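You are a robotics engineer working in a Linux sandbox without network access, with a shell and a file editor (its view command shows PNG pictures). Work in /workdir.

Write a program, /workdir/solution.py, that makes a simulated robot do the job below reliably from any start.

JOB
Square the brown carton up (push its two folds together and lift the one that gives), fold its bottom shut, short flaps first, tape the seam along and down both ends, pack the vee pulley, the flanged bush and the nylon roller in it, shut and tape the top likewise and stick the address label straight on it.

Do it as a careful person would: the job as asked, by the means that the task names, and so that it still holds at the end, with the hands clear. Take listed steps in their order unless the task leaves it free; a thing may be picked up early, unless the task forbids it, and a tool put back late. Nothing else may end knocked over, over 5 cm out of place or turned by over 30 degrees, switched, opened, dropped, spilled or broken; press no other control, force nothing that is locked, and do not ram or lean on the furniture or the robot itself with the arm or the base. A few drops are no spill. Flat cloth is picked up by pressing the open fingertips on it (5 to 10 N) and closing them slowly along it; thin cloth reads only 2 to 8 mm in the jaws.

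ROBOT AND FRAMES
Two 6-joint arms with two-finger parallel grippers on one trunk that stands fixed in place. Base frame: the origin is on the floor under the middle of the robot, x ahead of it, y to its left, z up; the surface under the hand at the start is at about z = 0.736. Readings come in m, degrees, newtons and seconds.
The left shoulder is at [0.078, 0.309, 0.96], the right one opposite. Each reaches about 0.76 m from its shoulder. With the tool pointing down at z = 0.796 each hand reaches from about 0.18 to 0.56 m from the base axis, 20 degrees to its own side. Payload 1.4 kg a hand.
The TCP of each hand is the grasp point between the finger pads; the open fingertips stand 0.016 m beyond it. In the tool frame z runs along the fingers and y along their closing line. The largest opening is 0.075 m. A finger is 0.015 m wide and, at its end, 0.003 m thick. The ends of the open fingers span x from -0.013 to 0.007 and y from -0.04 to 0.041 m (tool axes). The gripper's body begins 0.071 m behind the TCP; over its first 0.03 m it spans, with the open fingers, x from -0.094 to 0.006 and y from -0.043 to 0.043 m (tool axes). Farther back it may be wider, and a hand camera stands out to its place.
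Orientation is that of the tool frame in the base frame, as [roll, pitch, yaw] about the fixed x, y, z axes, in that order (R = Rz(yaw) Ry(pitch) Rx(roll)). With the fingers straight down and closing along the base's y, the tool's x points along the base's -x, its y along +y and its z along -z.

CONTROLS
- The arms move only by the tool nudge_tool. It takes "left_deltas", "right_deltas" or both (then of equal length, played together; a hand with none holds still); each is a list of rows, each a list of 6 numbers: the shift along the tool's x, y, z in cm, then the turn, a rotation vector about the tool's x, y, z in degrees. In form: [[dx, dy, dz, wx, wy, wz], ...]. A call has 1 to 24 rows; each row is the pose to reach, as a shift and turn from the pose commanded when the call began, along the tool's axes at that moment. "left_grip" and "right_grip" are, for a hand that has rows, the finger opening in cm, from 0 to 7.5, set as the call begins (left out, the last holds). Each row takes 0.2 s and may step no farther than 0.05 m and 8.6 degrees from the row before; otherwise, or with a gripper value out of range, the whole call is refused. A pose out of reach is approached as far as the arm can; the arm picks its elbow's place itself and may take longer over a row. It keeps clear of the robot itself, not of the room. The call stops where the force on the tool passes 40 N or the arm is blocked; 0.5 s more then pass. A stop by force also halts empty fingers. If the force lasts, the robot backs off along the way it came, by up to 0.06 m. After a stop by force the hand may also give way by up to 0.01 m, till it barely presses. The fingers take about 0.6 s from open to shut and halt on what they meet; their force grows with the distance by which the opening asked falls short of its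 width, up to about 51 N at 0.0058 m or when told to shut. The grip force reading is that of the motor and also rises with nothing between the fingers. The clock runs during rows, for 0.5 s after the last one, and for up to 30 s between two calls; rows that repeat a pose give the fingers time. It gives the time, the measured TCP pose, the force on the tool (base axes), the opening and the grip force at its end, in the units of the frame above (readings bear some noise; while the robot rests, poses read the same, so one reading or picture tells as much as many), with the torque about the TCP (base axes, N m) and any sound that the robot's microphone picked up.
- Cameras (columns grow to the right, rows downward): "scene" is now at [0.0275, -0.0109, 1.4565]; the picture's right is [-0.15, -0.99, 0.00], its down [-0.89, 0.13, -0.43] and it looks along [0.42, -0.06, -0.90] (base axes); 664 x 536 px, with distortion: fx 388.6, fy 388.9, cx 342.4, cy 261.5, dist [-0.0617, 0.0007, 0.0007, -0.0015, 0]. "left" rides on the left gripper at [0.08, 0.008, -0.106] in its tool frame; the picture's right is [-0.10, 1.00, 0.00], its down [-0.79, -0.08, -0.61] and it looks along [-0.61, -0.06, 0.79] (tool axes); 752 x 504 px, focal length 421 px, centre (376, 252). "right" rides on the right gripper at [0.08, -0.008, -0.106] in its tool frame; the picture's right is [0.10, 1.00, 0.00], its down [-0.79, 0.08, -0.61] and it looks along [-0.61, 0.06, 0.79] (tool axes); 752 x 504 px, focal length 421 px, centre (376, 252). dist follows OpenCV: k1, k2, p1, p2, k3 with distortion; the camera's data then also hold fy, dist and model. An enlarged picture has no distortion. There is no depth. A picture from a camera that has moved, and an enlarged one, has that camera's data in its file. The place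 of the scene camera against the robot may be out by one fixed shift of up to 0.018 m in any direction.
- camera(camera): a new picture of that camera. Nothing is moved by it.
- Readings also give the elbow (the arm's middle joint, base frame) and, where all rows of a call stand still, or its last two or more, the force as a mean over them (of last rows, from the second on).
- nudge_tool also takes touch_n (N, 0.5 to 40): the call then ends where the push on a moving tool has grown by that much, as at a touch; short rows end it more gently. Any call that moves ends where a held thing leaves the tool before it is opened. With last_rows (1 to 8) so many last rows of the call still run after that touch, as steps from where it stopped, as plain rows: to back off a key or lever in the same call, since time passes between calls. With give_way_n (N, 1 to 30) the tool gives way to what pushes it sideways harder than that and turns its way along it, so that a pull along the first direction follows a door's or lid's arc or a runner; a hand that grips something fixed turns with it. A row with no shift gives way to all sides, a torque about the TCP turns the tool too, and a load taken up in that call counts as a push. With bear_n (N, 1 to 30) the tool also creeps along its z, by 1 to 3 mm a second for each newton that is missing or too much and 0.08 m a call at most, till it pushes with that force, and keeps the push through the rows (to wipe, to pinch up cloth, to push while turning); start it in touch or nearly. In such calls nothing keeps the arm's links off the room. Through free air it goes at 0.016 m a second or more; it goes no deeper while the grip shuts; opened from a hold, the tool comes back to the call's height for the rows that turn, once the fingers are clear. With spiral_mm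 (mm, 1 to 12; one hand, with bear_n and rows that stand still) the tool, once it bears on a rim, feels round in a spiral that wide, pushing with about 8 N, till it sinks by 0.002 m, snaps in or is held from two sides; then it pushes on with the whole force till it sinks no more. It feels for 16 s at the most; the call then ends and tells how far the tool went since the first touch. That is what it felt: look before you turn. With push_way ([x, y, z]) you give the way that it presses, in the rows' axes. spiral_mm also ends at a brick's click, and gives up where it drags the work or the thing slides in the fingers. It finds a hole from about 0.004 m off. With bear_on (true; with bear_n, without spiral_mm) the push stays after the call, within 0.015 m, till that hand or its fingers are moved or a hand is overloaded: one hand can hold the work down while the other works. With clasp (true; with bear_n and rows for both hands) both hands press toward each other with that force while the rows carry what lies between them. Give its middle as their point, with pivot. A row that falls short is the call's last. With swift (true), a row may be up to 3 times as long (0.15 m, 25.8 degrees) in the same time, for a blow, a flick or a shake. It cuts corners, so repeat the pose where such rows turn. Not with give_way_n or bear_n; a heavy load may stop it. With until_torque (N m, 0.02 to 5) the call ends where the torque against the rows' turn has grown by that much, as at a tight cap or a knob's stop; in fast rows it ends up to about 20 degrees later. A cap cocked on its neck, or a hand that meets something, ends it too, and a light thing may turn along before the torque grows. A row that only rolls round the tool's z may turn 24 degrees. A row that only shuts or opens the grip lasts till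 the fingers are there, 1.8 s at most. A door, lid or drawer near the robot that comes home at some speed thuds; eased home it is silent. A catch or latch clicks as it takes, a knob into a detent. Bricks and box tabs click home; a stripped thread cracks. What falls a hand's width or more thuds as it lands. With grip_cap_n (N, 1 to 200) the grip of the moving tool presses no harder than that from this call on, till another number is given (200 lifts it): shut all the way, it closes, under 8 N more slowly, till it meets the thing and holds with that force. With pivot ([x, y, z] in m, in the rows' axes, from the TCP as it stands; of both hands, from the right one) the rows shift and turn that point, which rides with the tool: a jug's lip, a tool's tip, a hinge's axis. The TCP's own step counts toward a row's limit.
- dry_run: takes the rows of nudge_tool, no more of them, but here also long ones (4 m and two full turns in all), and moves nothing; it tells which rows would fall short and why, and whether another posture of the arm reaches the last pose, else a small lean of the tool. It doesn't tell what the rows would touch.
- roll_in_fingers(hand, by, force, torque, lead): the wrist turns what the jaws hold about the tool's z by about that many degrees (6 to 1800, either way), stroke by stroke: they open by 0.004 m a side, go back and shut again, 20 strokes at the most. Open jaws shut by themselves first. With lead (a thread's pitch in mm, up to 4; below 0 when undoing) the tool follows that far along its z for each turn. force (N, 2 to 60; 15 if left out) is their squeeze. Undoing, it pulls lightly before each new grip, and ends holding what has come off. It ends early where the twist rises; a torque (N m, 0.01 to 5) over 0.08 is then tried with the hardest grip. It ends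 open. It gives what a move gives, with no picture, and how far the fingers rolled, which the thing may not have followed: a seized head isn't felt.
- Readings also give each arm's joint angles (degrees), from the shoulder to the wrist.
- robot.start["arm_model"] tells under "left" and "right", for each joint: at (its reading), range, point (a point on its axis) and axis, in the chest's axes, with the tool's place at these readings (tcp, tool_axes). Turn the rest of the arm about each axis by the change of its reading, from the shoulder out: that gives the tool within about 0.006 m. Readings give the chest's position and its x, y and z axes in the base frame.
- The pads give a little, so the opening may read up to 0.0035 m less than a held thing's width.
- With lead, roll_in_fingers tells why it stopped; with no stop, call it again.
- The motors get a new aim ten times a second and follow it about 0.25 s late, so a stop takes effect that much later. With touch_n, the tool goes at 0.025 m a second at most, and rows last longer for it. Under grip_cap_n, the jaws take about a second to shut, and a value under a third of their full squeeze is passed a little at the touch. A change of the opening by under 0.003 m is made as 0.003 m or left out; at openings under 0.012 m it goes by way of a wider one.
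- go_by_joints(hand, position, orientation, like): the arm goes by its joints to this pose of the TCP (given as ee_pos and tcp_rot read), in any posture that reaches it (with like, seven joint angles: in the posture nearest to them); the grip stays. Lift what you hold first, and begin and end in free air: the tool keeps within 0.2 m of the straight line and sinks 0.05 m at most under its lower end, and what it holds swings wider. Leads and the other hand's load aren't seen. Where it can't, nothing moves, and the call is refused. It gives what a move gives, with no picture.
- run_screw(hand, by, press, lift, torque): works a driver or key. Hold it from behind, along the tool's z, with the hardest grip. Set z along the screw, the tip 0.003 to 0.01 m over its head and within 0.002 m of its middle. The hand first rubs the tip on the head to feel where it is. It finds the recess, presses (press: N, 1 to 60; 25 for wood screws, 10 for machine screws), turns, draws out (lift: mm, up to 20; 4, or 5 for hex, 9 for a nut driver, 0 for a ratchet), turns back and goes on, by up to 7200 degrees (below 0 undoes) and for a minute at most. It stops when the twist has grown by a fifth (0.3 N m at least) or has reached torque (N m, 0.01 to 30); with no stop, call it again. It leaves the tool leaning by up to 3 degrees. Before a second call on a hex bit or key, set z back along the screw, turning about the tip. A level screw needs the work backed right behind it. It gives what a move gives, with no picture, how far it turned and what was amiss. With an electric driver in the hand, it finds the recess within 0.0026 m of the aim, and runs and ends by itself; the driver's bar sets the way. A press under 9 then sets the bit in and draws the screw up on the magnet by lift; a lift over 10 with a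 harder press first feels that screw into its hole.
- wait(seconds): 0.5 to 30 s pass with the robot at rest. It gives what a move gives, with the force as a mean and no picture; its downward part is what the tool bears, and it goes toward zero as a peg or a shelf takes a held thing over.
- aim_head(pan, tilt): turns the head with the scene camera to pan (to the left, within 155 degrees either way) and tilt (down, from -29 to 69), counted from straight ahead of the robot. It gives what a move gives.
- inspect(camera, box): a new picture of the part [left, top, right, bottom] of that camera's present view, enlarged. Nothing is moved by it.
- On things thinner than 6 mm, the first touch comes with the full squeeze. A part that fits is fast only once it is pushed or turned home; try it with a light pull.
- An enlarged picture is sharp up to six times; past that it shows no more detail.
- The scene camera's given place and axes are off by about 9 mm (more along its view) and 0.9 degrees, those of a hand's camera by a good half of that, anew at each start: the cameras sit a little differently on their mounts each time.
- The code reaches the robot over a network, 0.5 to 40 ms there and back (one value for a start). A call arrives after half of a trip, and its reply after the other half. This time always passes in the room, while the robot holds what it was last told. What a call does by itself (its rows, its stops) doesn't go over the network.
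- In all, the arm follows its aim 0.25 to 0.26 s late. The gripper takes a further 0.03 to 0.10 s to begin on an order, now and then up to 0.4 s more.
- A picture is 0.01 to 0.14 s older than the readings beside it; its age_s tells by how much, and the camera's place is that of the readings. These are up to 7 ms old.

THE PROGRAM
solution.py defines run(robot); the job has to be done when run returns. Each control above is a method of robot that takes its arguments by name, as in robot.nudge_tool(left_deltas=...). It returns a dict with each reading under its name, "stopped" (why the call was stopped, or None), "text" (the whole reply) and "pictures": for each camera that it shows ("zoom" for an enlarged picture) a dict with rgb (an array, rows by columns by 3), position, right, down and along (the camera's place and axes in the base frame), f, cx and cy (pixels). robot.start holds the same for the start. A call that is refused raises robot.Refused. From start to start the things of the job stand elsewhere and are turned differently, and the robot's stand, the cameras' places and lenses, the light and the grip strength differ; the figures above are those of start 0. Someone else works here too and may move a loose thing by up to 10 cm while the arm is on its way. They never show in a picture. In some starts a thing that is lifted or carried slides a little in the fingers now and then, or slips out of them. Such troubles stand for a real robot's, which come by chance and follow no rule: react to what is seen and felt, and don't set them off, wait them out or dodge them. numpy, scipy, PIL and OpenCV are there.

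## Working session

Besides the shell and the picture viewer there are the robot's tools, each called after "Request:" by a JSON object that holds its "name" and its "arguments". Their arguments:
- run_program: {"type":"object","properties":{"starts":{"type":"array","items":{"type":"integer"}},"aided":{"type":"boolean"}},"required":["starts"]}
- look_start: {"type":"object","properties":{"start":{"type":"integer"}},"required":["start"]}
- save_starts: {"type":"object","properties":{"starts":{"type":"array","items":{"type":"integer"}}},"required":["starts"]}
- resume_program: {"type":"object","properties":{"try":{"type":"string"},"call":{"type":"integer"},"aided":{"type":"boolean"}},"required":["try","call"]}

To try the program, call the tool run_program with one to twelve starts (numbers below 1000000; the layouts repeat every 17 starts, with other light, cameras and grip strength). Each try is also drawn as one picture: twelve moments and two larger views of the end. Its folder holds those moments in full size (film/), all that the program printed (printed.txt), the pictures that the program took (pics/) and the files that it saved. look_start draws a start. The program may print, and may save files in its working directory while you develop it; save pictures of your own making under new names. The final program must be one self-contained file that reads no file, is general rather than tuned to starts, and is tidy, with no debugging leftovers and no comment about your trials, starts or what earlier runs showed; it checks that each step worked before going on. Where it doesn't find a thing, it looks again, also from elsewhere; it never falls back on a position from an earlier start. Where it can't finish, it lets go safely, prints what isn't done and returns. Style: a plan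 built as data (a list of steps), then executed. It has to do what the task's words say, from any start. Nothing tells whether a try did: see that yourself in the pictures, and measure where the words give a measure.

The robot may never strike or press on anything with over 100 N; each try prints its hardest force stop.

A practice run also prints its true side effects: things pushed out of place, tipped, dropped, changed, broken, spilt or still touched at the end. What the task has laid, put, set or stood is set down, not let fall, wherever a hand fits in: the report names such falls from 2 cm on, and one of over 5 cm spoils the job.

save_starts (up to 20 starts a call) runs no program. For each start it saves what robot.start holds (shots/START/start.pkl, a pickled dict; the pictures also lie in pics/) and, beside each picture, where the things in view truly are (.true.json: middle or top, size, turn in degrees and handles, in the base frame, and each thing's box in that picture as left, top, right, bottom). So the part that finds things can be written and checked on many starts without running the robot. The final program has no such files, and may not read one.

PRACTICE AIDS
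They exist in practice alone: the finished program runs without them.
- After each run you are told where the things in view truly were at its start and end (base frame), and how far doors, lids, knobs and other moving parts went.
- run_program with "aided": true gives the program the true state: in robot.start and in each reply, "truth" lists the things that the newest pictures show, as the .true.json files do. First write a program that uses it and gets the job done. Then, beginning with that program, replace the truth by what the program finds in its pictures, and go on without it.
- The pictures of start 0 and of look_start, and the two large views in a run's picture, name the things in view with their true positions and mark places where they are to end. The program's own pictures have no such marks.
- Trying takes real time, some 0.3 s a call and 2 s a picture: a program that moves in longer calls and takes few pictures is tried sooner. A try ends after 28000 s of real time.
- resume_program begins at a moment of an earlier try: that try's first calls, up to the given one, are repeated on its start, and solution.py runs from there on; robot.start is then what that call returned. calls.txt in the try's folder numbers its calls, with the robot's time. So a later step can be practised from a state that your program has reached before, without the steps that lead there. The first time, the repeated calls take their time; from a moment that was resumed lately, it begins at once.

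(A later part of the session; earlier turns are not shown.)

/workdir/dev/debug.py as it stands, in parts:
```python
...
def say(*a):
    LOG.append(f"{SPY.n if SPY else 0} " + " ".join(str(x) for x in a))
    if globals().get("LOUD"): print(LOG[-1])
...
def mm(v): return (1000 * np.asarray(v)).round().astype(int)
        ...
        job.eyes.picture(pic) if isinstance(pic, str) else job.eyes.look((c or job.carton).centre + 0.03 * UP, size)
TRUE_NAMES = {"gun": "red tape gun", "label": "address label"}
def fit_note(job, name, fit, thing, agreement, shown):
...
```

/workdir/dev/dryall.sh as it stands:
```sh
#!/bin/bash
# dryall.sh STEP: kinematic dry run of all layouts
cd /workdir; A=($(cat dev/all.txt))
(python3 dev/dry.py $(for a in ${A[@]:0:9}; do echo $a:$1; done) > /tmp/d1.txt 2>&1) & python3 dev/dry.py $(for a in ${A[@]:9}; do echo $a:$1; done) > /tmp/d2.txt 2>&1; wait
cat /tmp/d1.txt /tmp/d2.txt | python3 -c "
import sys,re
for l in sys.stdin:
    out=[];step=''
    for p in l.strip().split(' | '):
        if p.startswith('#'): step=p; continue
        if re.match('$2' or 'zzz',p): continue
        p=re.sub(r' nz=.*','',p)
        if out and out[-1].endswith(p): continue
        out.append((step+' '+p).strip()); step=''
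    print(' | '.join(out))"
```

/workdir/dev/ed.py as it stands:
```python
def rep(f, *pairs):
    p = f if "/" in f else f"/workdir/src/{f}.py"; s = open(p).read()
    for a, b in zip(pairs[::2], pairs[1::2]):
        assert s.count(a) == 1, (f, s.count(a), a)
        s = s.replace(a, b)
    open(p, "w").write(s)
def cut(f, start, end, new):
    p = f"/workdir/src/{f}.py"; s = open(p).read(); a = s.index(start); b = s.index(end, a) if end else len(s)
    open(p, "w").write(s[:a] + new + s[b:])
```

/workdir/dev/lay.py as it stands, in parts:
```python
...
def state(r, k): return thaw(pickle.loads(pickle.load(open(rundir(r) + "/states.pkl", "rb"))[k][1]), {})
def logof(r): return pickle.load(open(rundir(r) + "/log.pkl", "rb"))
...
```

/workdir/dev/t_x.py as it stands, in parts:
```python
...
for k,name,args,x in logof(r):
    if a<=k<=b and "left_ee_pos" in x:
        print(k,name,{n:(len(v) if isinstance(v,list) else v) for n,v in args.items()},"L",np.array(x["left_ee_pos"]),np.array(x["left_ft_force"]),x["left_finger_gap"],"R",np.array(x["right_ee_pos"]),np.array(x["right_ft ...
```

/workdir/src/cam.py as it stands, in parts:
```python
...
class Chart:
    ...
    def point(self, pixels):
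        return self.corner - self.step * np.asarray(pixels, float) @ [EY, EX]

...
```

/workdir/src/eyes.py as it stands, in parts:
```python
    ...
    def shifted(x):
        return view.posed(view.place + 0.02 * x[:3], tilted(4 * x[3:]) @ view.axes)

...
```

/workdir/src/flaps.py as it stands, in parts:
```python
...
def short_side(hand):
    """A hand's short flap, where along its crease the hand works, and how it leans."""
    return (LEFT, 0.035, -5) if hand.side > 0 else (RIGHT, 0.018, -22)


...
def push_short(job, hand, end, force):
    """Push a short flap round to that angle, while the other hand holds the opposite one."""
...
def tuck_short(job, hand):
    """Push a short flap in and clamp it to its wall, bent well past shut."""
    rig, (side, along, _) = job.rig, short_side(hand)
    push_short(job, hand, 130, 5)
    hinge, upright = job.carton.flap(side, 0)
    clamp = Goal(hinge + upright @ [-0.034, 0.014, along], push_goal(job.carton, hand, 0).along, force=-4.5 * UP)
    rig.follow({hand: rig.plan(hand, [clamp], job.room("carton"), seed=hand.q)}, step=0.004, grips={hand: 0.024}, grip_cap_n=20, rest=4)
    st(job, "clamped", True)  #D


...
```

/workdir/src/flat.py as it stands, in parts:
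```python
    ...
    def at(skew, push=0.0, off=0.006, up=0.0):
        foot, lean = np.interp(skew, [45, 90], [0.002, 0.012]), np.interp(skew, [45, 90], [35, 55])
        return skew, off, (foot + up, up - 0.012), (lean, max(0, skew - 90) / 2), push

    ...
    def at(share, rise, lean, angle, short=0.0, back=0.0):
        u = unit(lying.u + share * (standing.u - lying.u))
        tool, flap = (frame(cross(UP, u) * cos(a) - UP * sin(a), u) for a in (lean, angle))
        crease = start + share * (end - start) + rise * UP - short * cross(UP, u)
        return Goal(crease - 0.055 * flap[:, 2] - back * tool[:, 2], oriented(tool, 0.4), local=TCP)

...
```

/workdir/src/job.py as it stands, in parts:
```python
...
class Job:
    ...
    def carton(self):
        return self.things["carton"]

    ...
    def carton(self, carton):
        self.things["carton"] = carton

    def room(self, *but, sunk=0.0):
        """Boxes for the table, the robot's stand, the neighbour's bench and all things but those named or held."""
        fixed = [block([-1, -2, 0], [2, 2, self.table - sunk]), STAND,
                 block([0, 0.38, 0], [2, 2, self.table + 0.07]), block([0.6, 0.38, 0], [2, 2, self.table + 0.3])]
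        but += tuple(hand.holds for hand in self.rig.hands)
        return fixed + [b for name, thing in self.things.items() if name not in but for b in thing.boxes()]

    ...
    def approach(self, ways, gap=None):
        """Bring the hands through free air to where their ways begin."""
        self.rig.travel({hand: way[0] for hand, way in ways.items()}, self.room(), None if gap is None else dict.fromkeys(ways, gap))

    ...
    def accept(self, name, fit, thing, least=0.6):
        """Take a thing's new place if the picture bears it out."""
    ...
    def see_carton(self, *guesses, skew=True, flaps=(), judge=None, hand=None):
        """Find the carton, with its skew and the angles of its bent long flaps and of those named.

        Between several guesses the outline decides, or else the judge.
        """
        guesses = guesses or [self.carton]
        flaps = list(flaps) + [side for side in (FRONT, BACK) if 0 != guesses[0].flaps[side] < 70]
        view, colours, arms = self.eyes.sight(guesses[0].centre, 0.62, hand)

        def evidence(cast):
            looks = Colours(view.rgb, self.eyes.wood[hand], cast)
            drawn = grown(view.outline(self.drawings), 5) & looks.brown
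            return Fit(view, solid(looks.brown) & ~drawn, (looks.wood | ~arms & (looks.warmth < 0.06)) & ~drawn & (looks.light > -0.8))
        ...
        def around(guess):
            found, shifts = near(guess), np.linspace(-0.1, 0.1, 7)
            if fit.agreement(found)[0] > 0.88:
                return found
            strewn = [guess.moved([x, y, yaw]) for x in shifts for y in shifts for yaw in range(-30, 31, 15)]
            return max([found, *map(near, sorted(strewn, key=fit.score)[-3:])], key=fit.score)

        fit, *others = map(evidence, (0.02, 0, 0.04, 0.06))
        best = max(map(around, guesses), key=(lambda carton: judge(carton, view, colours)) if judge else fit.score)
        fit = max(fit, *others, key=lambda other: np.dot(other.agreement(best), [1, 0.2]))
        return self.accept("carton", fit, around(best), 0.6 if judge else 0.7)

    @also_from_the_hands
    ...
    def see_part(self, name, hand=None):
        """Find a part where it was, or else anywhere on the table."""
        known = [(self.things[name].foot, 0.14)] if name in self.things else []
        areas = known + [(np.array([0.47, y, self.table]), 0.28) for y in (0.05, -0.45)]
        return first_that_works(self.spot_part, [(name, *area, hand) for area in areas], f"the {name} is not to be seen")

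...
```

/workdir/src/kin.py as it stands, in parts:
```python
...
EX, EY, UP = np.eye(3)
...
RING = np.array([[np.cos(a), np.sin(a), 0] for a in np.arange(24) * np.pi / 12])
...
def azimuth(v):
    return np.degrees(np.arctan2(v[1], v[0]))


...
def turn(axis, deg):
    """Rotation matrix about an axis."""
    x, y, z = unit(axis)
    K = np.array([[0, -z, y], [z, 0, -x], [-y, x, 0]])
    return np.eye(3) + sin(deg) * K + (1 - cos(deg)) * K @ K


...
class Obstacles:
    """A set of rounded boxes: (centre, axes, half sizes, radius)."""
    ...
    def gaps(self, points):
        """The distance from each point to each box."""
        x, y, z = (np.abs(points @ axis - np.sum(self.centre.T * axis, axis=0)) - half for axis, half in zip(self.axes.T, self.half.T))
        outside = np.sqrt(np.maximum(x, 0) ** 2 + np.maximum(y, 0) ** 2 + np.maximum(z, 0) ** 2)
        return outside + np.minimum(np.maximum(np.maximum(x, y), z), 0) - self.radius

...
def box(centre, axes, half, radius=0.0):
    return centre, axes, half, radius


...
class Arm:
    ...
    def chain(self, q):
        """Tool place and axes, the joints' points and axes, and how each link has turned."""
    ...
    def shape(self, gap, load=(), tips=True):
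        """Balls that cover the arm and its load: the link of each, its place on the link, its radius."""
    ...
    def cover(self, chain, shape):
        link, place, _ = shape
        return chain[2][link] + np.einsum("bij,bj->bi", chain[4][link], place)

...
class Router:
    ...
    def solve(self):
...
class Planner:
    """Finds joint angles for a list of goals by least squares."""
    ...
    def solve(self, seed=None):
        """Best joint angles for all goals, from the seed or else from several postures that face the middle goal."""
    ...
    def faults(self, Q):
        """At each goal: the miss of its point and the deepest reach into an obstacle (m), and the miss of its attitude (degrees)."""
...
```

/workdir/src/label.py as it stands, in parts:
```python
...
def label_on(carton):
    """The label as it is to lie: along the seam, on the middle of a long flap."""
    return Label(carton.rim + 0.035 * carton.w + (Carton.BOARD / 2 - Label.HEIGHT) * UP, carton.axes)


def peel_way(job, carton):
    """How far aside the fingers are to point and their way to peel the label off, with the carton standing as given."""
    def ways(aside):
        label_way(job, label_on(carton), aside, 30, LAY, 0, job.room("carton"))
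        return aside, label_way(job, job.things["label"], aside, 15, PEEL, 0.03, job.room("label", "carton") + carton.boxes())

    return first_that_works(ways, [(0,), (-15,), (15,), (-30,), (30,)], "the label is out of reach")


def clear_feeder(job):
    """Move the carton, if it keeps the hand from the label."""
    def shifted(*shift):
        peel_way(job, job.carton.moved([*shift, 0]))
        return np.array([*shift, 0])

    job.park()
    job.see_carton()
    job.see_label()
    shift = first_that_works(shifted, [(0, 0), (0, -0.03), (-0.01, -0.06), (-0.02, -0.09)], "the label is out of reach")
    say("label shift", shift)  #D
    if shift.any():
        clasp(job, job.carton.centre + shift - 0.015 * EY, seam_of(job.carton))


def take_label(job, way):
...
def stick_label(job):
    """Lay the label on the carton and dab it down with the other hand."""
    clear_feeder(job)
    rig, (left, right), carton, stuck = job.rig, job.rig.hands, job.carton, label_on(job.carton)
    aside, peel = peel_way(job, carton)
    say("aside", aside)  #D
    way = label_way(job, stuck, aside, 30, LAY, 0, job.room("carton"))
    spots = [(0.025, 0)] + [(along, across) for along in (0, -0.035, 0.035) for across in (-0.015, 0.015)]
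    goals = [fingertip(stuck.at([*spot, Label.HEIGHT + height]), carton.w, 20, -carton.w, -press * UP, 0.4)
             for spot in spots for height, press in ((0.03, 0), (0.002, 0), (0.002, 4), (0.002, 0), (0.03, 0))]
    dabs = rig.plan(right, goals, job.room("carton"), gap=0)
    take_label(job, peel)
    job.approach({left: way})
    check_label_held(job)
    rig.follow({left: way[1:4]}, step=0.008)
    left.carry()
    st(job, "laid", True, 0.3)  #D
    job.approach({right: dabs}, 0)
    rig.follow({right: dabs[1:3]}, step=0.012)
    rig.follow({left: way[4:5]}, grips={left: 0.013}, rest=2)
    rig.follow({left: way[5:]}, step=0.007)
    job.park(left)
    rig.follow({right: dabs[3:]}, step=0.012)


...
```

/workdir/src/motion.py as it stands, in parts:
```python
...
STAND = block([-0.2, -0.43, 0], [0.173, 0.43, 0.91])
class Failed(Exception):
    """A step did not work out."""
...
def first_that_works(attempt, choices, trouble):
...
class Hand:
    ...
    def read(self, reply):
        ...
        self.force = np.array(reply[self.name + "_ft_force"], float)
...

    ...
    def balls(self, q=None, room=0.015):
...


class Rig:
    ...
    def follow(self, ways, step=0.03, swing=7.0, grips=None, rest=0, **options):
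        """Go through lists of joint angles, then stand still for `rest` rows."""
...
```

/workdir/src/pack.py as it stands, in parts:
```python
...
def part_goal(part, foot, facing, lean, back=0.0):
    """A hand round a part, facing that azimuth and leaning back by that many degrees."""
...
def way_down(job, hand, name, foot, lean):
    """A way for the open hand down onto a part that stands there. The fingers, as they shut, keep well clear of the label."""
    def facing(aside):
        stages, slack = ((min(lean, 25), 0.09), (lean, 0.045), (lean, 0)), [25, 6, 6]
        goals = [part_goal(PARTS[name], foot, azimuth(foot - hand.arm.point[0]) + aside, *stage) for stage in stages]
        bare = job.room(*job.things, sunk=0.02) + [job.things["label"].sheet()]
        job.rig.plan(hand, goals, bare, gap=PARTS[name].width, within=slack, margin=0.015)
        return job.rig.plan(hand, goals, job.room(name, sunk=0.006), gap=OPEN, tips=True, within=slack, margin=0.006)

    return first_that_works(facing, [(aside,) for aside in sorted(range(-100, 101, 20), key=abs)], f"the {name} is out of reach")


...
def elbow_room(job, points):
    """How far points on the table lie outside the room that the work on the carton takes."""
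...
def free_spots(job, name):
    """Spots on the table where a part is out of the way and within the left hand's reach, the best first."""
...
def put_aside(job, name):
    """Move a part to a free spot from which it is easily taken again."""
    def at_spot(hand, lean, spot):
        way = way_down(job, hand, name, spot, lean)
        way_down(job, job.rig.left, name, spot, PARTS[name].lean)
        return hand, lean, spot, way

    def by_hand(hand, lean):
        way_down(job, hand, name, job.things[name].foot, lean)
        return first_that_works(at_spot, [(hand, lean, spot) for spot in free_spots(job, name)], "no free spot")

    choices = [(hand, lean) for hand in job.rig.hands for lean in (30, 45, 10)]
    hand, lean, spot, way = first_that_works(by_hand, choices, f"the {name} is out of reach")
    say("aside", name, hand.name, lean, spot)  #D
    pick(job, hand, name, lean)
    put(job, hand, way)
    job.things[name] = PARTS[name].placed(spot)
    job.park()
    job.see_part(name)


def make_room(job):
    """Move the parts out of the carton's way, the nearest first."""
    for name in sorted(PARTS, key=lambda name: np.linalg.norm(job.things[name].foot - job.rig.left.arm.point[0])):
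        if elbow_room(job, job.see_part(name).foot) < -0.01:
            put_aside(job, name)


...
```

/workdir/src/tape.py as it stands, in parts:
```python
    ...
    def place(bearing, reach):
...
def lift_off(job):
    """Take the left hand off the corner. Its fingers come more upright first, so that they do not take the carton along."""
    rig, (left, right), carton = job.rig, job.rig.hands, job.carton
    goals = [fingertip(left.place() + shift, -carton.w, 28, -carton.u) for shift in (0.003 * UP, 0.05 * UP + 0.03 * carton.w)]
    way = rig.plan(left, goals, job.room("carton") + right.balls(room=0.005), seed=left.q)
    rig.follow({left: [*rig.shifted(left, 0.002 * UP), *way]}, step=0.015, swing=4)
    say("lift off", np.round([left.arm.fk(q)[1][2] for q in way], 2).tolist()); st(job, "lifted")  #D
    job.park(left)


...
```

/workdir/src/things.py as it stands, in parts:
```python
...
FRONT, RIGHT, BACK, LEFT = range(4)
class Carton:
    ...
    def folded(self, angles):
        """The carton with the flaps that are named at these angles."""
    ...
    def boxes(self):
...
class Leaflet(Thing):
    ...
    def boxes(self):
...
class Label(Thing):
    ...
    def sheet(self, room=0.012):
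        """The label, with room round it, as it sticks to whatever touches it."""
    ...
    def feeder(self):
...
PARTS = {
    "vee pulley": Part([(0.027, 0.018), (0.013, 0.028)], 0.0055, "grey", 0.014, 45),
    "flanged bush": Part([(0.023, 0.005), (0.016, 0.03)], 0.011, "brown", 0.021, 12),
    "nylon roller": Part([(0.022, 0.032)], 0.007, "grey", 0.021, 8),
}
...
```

```bash
cd /workdir && python - <<'EOF'
exec(open("dev/ed.py").read())
rep("job", '''        Between several guesses the outline decides, or else the judge.
''', '''        Between several guesses the outline decides, or else the judge. A flap that leans outward is taken to go on doing so.
''', '''        return self.accept("carton", fit, around(best), 0.6 if judge else 0.7)
''', '''        found = self.accept("carton", fit, around(best), 0.6 if judge else 0.7)
        self.carton = found.folded({side: min(found.flaps[side], -4) for side in flaps if guesses[0].flaps[side] < 0})
        return self.carton
''')
rep("flaps", "(RIGHT, 0.018, -22)", "(RIGHT, 0.006, -22)", '''    push_short(job, hand, 130, 5)
''', '''    for force in (5, 10):
        push_short(job, hand, 130, force)
        if hand.place()[2] < job.carton.rim[2] - 0.015:
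            break
        rig.follow({hand: rig.shifted(hand, 0.02 * UP, 0.11 * UP)}, step=0.02)
        job.carton = job.carton.folded({side: 35})
    else:
        raise Failed("the short flap jams")
''')
rep("label", '''job.room("label", "carton") + carton.boxes())''', '''job.room("label", "carton") + wide)''',
'''    return first_that_works(ways, [(0,), (-15,)''', '''    wide = [box(*panel[:3], 0.013) for panel in carton.boxes()]
    return first_that_works(ways, [(0,), (-15,)''',
'''[(0, 0), (0, -0.03), (-0.01, -0.06), (-0.02, -0.09)]''', '''[(-0.005 * k, -0.03 * k) for k in range(6)]''',
'''    rig, (left, right), carton, stuck = job.rig, job.rig.hands, job.carton, label_on(job.carton)
    aside, peel = peel_way(job, carton)
    say("aside", aside)  #D
''', '''    aside, peel = peel_way(job, job.carton)
    say("aside", aside)  #D
    take_label(job, peel)
    rig, (left, right), carton = job.rig, job.rig.hands, job.see_carton()
    stuck = label_on(carton)
''', '''    take_label(job, peel)
    job.approach({left: way})
''', '''    job.approach({left: way})
''')
EOF
python dev/build.py; time dev/dryall.sh 21 'see|gun|tape|drift|front|both|shut|lifted|laid|clasped|down|plan' 2>&1 | cut -c1-330
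```

```text
Traceback (most recent call last):
File "/workdir/dev/dry.py", line 40, in <module>
ARG = a.split(":")[0], int(a.split(":")[1]); LOG.clear(); t = time.time(); f = Fake(); run(f)
~~~^^^
File "src", line 2491, in run
File "src", line 2394, in run
File "<string>", line 11, in begin
File "/workdir/dev/dry.py", line 27, in begin
robot = Spy(robot); JOBS.append(state(*ARG)); return robot, JOBS[-1], ARG[1]
~~~~~^^^^^^
File "<string>", line 17, in state
KeyError: 21
68_9:21 sim 175 cpu 2 #21 | ARMS CLOSE 29 ['follow', 'run_gun', 'tape_seam'] | ARMS CLOSE 26 ['follow', 'lift_off', 'run_gun'] | lift off [[0.0, -0.47, -0.88], [-0.04, -0.46, -0.89]] | #23 label shift [-0. -0.  0.] | aside 0
68_10:21 sim 174 cpu 2 #21 | ARMS CLOSE 25 ['follow', 'run_gun', 'tape_seam'] | ARMS CLOSE 25 ['follow', 'lift_off', 'run_gun'] | lift off [[0.0, -0.47, -0.88], [-0.05, -0.45, -0.89]] | #23 label shift [-0. -0.  0.] | aside 0
83_11:21 sim 175 cpu 3 #21 | lift off [[0.01, -0.47, -0.88], [-0.02, -0.46, -0.89]] | #23 label shift [-0. -0.  0.] | aside -15
79_12:21 sim 191 cpu 3 #21 | ARMS CLOSE 25 ['follow', 'run_gun', 'tape_seam'] | ARMS CLOSE 15 ['follow', 'lift_off', 'run_gun'] | lift off [[-0.19, -0.48, -0.85], [-0.09, -0.44, -0.89]] | #23 label shift [-0.005 -0.03   0.   ] | aside -30
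82_13:21 sim 173 cpu 2 #21 | ARMS CLOSE 28 ['follow', 'roll', 'run_gun'] | ARMS CLOSE 23 ['follow', 'roll', 'run_gun'] | ARMS CLOSE 13 ['follow', 'lift_off', 'run_gun'] | lift off [[-0.15, -0.48, -0.87], [-0.08, -0.48, -0.88]] | #23 label shift [-0. -0.  0.] | aside 0
84_14:21 sim 172 cpu 3 #21 | ARMS CLOSE 28 ['follow', 'roll', 'run_gun'] | ARMS CLOSE 24 ['follow', 'run_gun', 'tape_seam'] | ARMS CLOSE 22 ['follow', 'lift_off', 'run_gun'] | lift off [[-0.02, -0.46, -0.89], [-0.09, -0.44, -0.89]] | #23 label shift [-0. -0.  0.] | aside 30 | ARMS CLOSE 29 ['follow', 'stick_label', 'attempt'] | 
83_15:21 sim 174 cpu 3 #21 | ARMS CLOSE 28 ['follow', 'run_gun', 'tape_seam'] | ARMS CLOSE 22 ['follow', 'lift_off', 'run_gun'] | lift off [[-0.17, -0.39, -0.91], [-0.08, -0.44, -0.89]] | #23 label shift [-0. -0.  0.] | aside -30
83_16:21 sim 191 cpu 4 #21 | ARMS CLOSE 27 ['follow', 'lift_off', 'run_gun'] | lift off [[-0.08, -0.41, -0.91], [-0.09, -0.44, -0.89]] | #23 label shift [-0.005 -0.03   0.   ] | aside -15
real	0m21.633s
user	0m22.750s
sys	0m1.469s
```

```bash
cd /workdir && python - <<'EOF'
exec(open("dev/ed.py").read())
rep("tape", "-carton.w, 28, -carton.u)", "-carton.w, 32, -carton.u)", "right.balls(room=0.005)", "right.balls(room=0.012)")
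EOF
echo "85_17 84_1 84_2 84_3 84_4 84_5 86_23 86_24 86_25 68_9 68_10 83_11 79_12 82_13 84_14 83_15 83_16" > dev/all.txt; python dev/build.py; time dev/dryall.sh 21 'see|gun|tape|drift|front|both|shut|lifted|laid|clasped|down|plan|ARMS CLOSE 2' 2>&1 | cut -c1-250 | sed 's/\], \[[^]]*\]\]/]/'
```

```text
85_17:21 sim 187 cpu 3 #21 | lift off [[-0.01, -0.53, -0.85] | #23 label shift [-0.005 -0.03   0.   ] | aside 15
84_1:21 sim 173 cpu 2 #21 | lift off [[-0.01, -0.51, -0.86] | #23 label shift [-0. -0.  0.] | aside 0
84_2:21 sim 191 cpu 3 #21 | lift off [[-0.21, -0.5, -0.84] | #23 label shift [-0.005 -0.03   0.   ] | aside -15
84_3:21 sim 188 cpu 4 #21 | lift off [[-0.19, -0.48, -0.85] | #23 label shift [-0.005 -0.03   0.   ] | aside 0
84_4:21 sim 190 cpu 4 #21 | lift off [[-0.17, -0.18, -0.97] | #23 label shift [-0.005 -0.03   0.   ] | aside 0
84_5:21 sim 174 cpu 3 #21 | lift off [[-0.19, -0.5, -0.84] | #23 label shift [-0. -0.  0.] | aside -30
86_23:21 sim 194 cpu 5 #21 | lift off [[-0.22, -0.29, -0.93] | #23 X label_way | label shift [-0.015 -0.09   0.   ] | aside -15
86_24:21 sim 175 cpu 3 #21 | lift off [[-0.2, -0.58, -0.79] | #23 label shift [-0. -0.  0.] | aside -30
86_25:21 sim 191 cpu 3 #21 | lift off [[-0.14, -0.35, -0.93] | #23 label shift [-0.005 -0.03   0.   ] | aside -15
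68_9:21 sim 175 cpu 2 #21 | lift off [[-0.0, -0.53, -0.85] | #23 label shift [-0. -0.  0.] | aside 0
68_10:21 sim 174 cpu 2 #21 | lift off [[-0.0, -0.53, -0.85] | #23 label shift [-0. -0.  0.] | aside 0
83_11:21 sim 175 cpu 3 #21 | lift off [[-0.0, -0.52, -0.86] | #23 label shift [-0. -0.  0.] | aside -15
79_12:21 sim 191 cpu 4 #21 | lift off [[-0.24, -0.54, -0.81] | #23 label shift [-0.005 -0.03   0.   ] | aside -30
82_13:21 sim 173 cpu 2 #21 | lift off [[-0.19, -0.53, -0.83] | #23 label shift [-0. -0.  0.] | aside 0
84_14:21 sim 172 cpu 3 #21 | lift off [[-0.04, -0.52, -0.85] | #23 label shift [-0. -0.  0.] | aside 30
83_15:21 sim 174 cpu 3 #21 | lift off [[-0.22, -0.38, -0.9] | #23 label shift [-0. -0.  0.] | aside -30
83_16:21 sim 191 cpu 4 #21 | lift off [[-0.17, -0.48, -0.86] | #23 label shift [-0.005 -0.03   0.   ] | aside -15
real	0m30.231s
user	0m50.088s
sys	0m2.954s
```

```bash
cd /workdir && cat dev/t_reach.py; grep -v "^[0-9]* plan" runs/086_start22/say.txt | tail -22 | cut -c1-150
```

```text
exec(open('/workdir/dev/lay.py').read())
DRY=True; plan_note=lambda *a:None
job=state(sys.argv[1],2); name=sys.argv[2]
for k in PARTS:
    if k!=name: del job.things[k]
O=Obstacles(job.room(name,sunk=1)); lab=Obstacles([job.things['label'].sheet(0)])
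for x in np.arange(0.70,0.24,-0.03):
    row=''
    for y in np.arange(0.30,-0.19,-0.03):
        p=np.array([x,y,job.table]); c='X'
        if O.gaps(p[None]+0.005*UP).min()<0.03: c='#'
        elif lab.gaps(p[None]+0.075*UP).min()<0.02: c='='
        else:
            for i,(h,lean) in enumerate([(h,l) for h in job.rig.hands for l in (30,45,10,60)]):
                try: way_down(job,h,name,p,lean); c='.123rstu'[i]; break
                except Failed: pass
        row+=c
    print(f'{x:.2f}',row)
103 gap 0.043
107 nylon roller [0.37, 0.309, 0.753] tilt 1 [-525   11  -85]
108 nylon roller [0.371, 0.309, 0.752] tilt 0 [-525   10  -86]
113 see nylon roller a=0.98 s=0.52 [0.382 0.3   0.739] 0 err [11 -9] -0.0
115 see flanged bush a=0.83 s=0.00 [0.465 0.004 0.739] 0 err [  0 -10] -0.0
115 aside flanged bush left 30 [0.48  0.3   0.739]
119 see flanged bush a=0.88 s=-0.00 [0.465 0.002 0.739] 0 err [  0 -12] -0.0
122 gap 0.0
122 at failure [ 0.378 -0.222  0.743] az=-80 nz=90 th=2 [0 0 0 0] gaps 0 75 lag [-2 -1  0] [ 3 -1 -2]
123 FAILED the fingers missed the flanged bush <- make_room put_aside pick
132 see nylon roller a=0.98 s=0.53 [0.382 0.3   0.739] 0 err [11 -9] -0.0
134 see flanged bush a=0.77 s=0.16 [0.524 0.07  0.739] 0 err [  3 -14] -0.0
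134 at failure [ 0.378 -0.223  0.742] az=-80 nz=90 th=2 [0 0 0 0] gaps 20 75 lag [0 1 0] [0 0 0]
135 FAILED the flanged bush is out of reach <- make_room put_aside first_that_works
139 see nylon roller a=0.98 s=0.53 [0.382 0.3   0.739] 0 err [11 -9] -0.0
141 see flanged bush a=0.78 s=0.15 [0.524 0.07  0.739] 0 err [  3 -14] -0.0
141 at failure [ 0.378 -0.223  0.742] az=-80 nz=90 th=2 [0 0 0 0] gaps 20 75 lag [0 0 0] [0 0 0]
142 FAILED the flanged bush is out of reach <- make_room put_aside first_that_works
146 see nylon roller a=0.98 s=0.53 [0.382 0.3   0.739] 0 err [11 -9] -0.0
148 see flanged bush a=0.78 s=0.15 [0.524 0.07  0.739] 0 err [  3 -14] -0.0
148 at failure [ 0.378 -0.223  0.742] az=-80 nz=90 th=2 [0 0 0 0] gaps 20 75 lag [0 0 0] [0 0 0]
149 FAILED the flanged bush is out of reach <- make_room put_aside first_that_works
```

```bash
cd /workdir && python - <<'EOF'
s=open("dev/t_reach.py").read()
s=s.replace("(30,45,10,60)","(30,45,10,-20)").replace("elif lab.gaps(p[None]+0.075*UP).min()<0.02","elif lab.gaps(p[None]+0.075*UP).min()<0.005").replace("np.arange(0.70,0.24,-0.03)","np.arange(0.68,0.43,-0.02)").replace("np.arange(0.30,-0.19,-0.03)","np.arange(0.26,-0.09,-0.02)")
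open("dev/t_reach.py","w").write(s)
EOF
time python dev/t_reach.py 86_22 "flanged bush"; python - <<'EOF'
exec(open('/workdir/dev/lay.py').read())
import re
# where has the disturber put things?
for d in sorted(glob.glob('runs/0[678]*')):
    r=d.split('/')[-1].replace('start','')
    try: log=logof(r)
    except Exception: continue
    last={}; lab=None
    for n,name,kw,x in log:
        for t in x.get('truth') or []:
            if t['name']=='address label' and lab is None: lab=t
            if t['name'] in PARTS:
                p=np.array(t['centre']); o=last.get(t['name'])
                if o is not None and lab and np.linalg.norm(p-o[1])>0.03 and np.linalg.norm(p-o[1])<0.11 and abs(p[2]-o[1][2])<0.002 and min(np.linalg.norm(p-x.get(h+'_ee_pos',np.ones(3)*9)) for h in('left','right'))>0.04 and n-o[0]<4 and 'left_ee_pos' in x:
                    print(r,n,t['name'],o[1][:2],p[:2],'rel label',mm((p-lab['centre'])@turn(UP,lab['yaw']+90))[:2])
                last[t['name']]=(n,p)
EOF
```

```text
0.68 ....1###########ss
0.66 ....1#########sssr
0.64 ....1#########srr1
0.62 ....1#########s111
0.60 .....#########r111
0.58 .....#########11.1
0.56 .....########11...
0.54 .....1XXX####.....
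0.52 ......1XXX31......
0.50 .........1......##
0.48 ..............####
0.46 ..............####
0.44 ..............####
064_2 431 vee pulley [ 0.501 -0.112] [ 0.509 -0.047] rel label [-118 -116]
064_2 431 flanged bush [ 0.451 -0.076] [ 0.456 -0.018] rel label [-175  -94]
064_2 431 nylon roller [ 0.408 -0.045] [0.409 0.008] rel label [-225  -75]
064_2 432 vee pulley [ 0.509 -0.047] [ 0.523 -0.015] rel label [-109  -82]
064_2 435 vee pulley [0.535 0.   ] [0.537 0.033] rel label [-101  -32]
068_7 99 nylon roller [0.35  0.004] [0.32  0.047] rel label [-273  -65]
068_9 528 vee pulley [ 0.526 -0.074] [ 0.592 -0.137] rel label [  89 -297]
068_9 528 flanged bush [ 0.472 -0.038] [ 0.539 -0.101] rel label [  25 -293]
068_9 528 nylon roller [ 0.429 -0.007] [ 0.497 -0.069] rel label [ -28 -287]
068_9 556 vee pulley [ 0.591 -0.137] [ 0.534 -0.087] rel label [  13 -284]
068_9 556 flanged bush [ 0.537 -0.102] [ 0.48  -0.053] rel label [ -51 -282]
068_9 556 nylon roller [ 0.494 -0.072] [ 0.436 -0.022] rel label [-104 -279]
078_15 465 nylon roller [ 0.359 -0.082] [ 0.389 -0.097] rel label [-130 -191]
078_15 485 vee pulley [ 0.436 -0.197] [ 0.46  -0.157] rel label [ -48 -235]
078_15 485 flanged bush [ 0.408 -0.147] [ 0.419 -0.117] rel label [ -97 -205]
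079_12 453 vee pulley [0.545 0.205] [0.487 0.205] rel label [-143   93]
079_12 454 vee pulley [0.487 0.205] [0.45  0.206] rel label [-180   96]
079_12 672 vee pulley [ 0.532 -0.085] [ 0.536 -0.13 ] rel label [-112 -244]
079_12 672 flanged bush [ 0.484 -0.047] [ 0.487 -0.091] rel label [-159 -203]
079_12 672 nylon roller [ 0.439 -0.013] [ 0.442 -0.057] rel label [-202 -167]
082_8 449 nylon roller [0.342 0.303] [0.301 0.238] rel label [-212  137]
083_11 103 nylon roller [0.461 0.062] [0.528 0.08 ] rel label [-111  -48]
083_16 412 flanged bush [0.542 0.141] [0.457 0.167] rel label [-199   97]
083_16 633 vee pulley [ 0.495 -0.134] [ 0.494 -0.179] rel label [ -85 -232]
083_16 633 flanged bush [ 0.441 -0.093] [ 0.44  -0.139] rel label [-147 -205]
083_16 633 nylon roller [ 0.41 -0.06] [ 0.408 -0.107] rel label [-185 -181]
084_1 101 vee pulley [0.414 0.057] [0.343 0.043] rel label [-152 -135]
084_6 688 vee pulley [ 0.47  -0.127] [ 0.463 -0.201] rel label [-160 -242]
084_6 688 flanged bush [ 0.426 -0.094] [ 0.42  -0.168] rel label [-193 -199]
084_6 688 nylon roller [ 0.385 -0.059] [ 0.379 -0.132] rel label [-223 -153]
085_21 103 flanged bush [0.326 0.038] [0.379 0.022] rel label [-104  -93]
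085_21 691 vee pulley [ 0.455 -0.161] [ 0.456 -0.206] rel label [ -15 -316]
085_21 691 flanged bush [ 0.416 -0.119] [ 0.416 -0.165] rel label [ -58 -277]
085_21 691 nylon roller [ 0.376 -0.078] [ 0.377 -0.123] rel label [ -99 -237]
085_25 105 nylon roller [0.383 0.05 ] [0.453 0.056] rel label [-63 -49]
085_32 122 vee pulley [ 0.344 -0.015] [ 0.423 -0.014] rel label [-114 -103]
086_18 141 flanged bush [0.535 0.022] [0.475 0.026] rel label [ -19 -140]
086_19 459 nylon roller [0.323 0.222] [0.361 0.27 ] rel label [-309  178]
086_19 653 vee pulley [ 0.503 -0.123] [ 0.504 -0.167] rel label [-106 -235]
086_19 653 flanged bush [ 0.459 -0.08 ] [ 0.459 -0.125] rel label [-157 -200]
086_19 653 nylon roller [ 0.42  -0.044] [ 0.419 -0.089] rel label [-201 -170]
086_22 120 flanged bush [0.465 0.014] [0.521 0.084] rel label [-67 -29]
086_24 458 nylon roller [0.332 0.214] [0.317 0.299] rel label [-285  187]
086_24 642 vee pulley [ 0.49  -0.135] [ 0.503 -0.165] rel label [ -83 -270]
086_24 642 nylon roller [ 0.4   -0.057] [ 0.429 -0.07 ] rel label [-160 -178]
086_25 668 vee pulley [ 0.467 -0.147] [ 0.469 -0.194] rel label [ -51 -299]
086_25 668 flanged bush [ 0.426 -0.101] [ 0.428 -0.149] rel label [ -91 -253]
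086_25 668 nylon roller [ 0.388 -0.059] [ 0.388 -0.106] rel label [-131 -210]
real	0m49.393s
user	0m49.518s
sys	0m0.028s
```

```bash
cd /workdir && cat > dev/t_a.py <<'EOF'
exec(open('/workdir/dev/lay.py').read())
DRY=True; plan_note=lambda *a:None
job=state("86_22",2); name="flanged bush"; part=PARTS[name]; lab=job.things['label']; print(lab.foot, azimuth(lab.axes[:,0]))
O=Obstacles([lab.sheet(0),lab.feeder(),job.room()[0]]); L=job.rig.left
for rel in ((-0.067,-0.029),(-0.067,0),(-0.08,0),(-0.055,0.02)):
  foot=lab.at([*rel,0]); res=[]
  for h in job.rig.hands:
   for lean in (50,45,-15,-25,-32):
    for aside in range(-160,161,20):
        g=[part_goal(part,foot+0.003*UP,azimuth(foot-h.arm.point[0])+aside,lean,b) for b in (0.045,0)]
        P=Planner(h.arm,h.arm.shape(0.05),g,[STAND]); Q=P.solve(None)[0]; miss,depth,askew=P.faults(Q)
        if miss.max()>0.004 or askew.max()>6: continue
        G=np.min([(O.gaps(h.arm.cover(h.arm.chain(q),sh))-sh[2][:,None]).min(0) for q in Q for sh in (h.arm.shape(0.055),h.arm.shape(part.width))],0)
        if G[2]>0.003: res.append((int(1000*G[:2].min()),h.name,lean,aside,mm(G).tolist()))
  print(rel,sorted(res)[::-1][:5])
EOF
python dev/t_a.py
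```

```text
[0.595 0.086 0.739] -10.485628843280546
(-0.067, -0.029) [(24, 'right', -32, 120, [25, 26, 17]), (21, 'right', -25, 120, [21, 26, 17]), (15, 'right', 50, -40, [15, 30, 12]), (13, 'left', 50, 40, [13, 22, 12]), (13, 'left', 50, 20, [14, 33, 12])]
(-0.067, 0) [(27, 'right', -32, 120, [29, 28, 15]), (10, 'left', -32, -120, [10, 11, 17]), (9, 'right', 50, -60, [9, 31, 9]), (8, 'left', 50, 20, [8, 31, 12]), (7, 'right', 45, -60, [7, 31, 14])]
(-0.08, 0) [(39, 'right', -32, 120, [39, 41, 17]), (36, 'right', -25, 120, [37, 41, 16]), (21, 'left', 50, 20, [21, 44, 12]), (20, 'right', 50, -60, [21, 44, 12]), (18, 'right', 50, -40, [18, 42, 12])]
(-0.055, 0.02) [(2, 'left', 50, 0, [3, 18, 12]), (0, 'left', 50, -20, [0, 6, 12]), (0, 'left', 45, 0, [0, 13, 14]), (-2, 'left', 45, -20, [-2, 2, 14]), (-3, 'left', 50, -40, [-3, -4, 12])]
```

```bash
cd /workdir && python - <<'EOF'
exec(open("dev/ed.py").read())
rep("pack", "sorted(range(-100, 101, 20), key=abs)", "sorted(range(-140, 141, 20), key=abs)",
'''    """Move a part to a free spot from which it is easily taken again."""''', '''    """Move a part to a free spot from which it is easily taken again or, if the hand reaches none, a little way into the open."""''',
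'''[(hand, lean, spot) for spot in free_spots(job, name)], "no free spot")

    choices = [(hand, lean) for hand in job.rig.hands for lean in (30, 45, 10)]
''', '''[(hand, lean, spot) for spot in spots], "no free spot")

    nearby = job.things[name].foot + 0.05 * RING[::3]
    nearby = nearby[Obstacles(job.room(name, sunk=1)).gaps(nearby).min(axis=1) > 0.04]
    choices = [(hand, lean, spots) for spots in (free_spots(job, name), nearby) for hand in job.rig.hands for lean in (30, 45, 10, -32)]
''', "def by_hand(hand, lean):", "def by_hand(hand, lean, spots):",
'''        if elbow_room(job, job.see_part(name).foot) < -0.01:
            put_aside(job, name)
''', '''        job.see_part(name)
        for _ in range(2):
            if elbow_room(job, job.things[name].foot) < -0.01:
                put_aside(job, name)
''')
EOF
grep -n "^RING" src/kin.py; sed -i 's/(30,45,10,-20)/(30,45,10,-32)/; s/np.arange(0.68,0.43,-0.02)/np.arange(0.56,0.49,-0.01)/; s/np.arange(0.26,-0.09,-0.02)/np.arange(0.16,0.02,-0.01)/' dev/t_reach.py; time python dev/t_reach.py 86_22 "flanged bush"
```

```text
16:RING = np.array([[np.cos(a), np.sin(a), 0] for a in np.arange(24) * np.pi / 12])
0.56 ###############
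0.55 1##############
0.54 113XXXX########
0.53 .113XXXu3333##1
0.52 ..113uu333311..
0.51 ...1111111111..
0.50 .......111.....
0.49 ...............
real	0m56.373s
user	0m56.485s
sys	0m0.040s
```

```bash
cd /workdir && python dev/build.py
```

```text
(no output)
```

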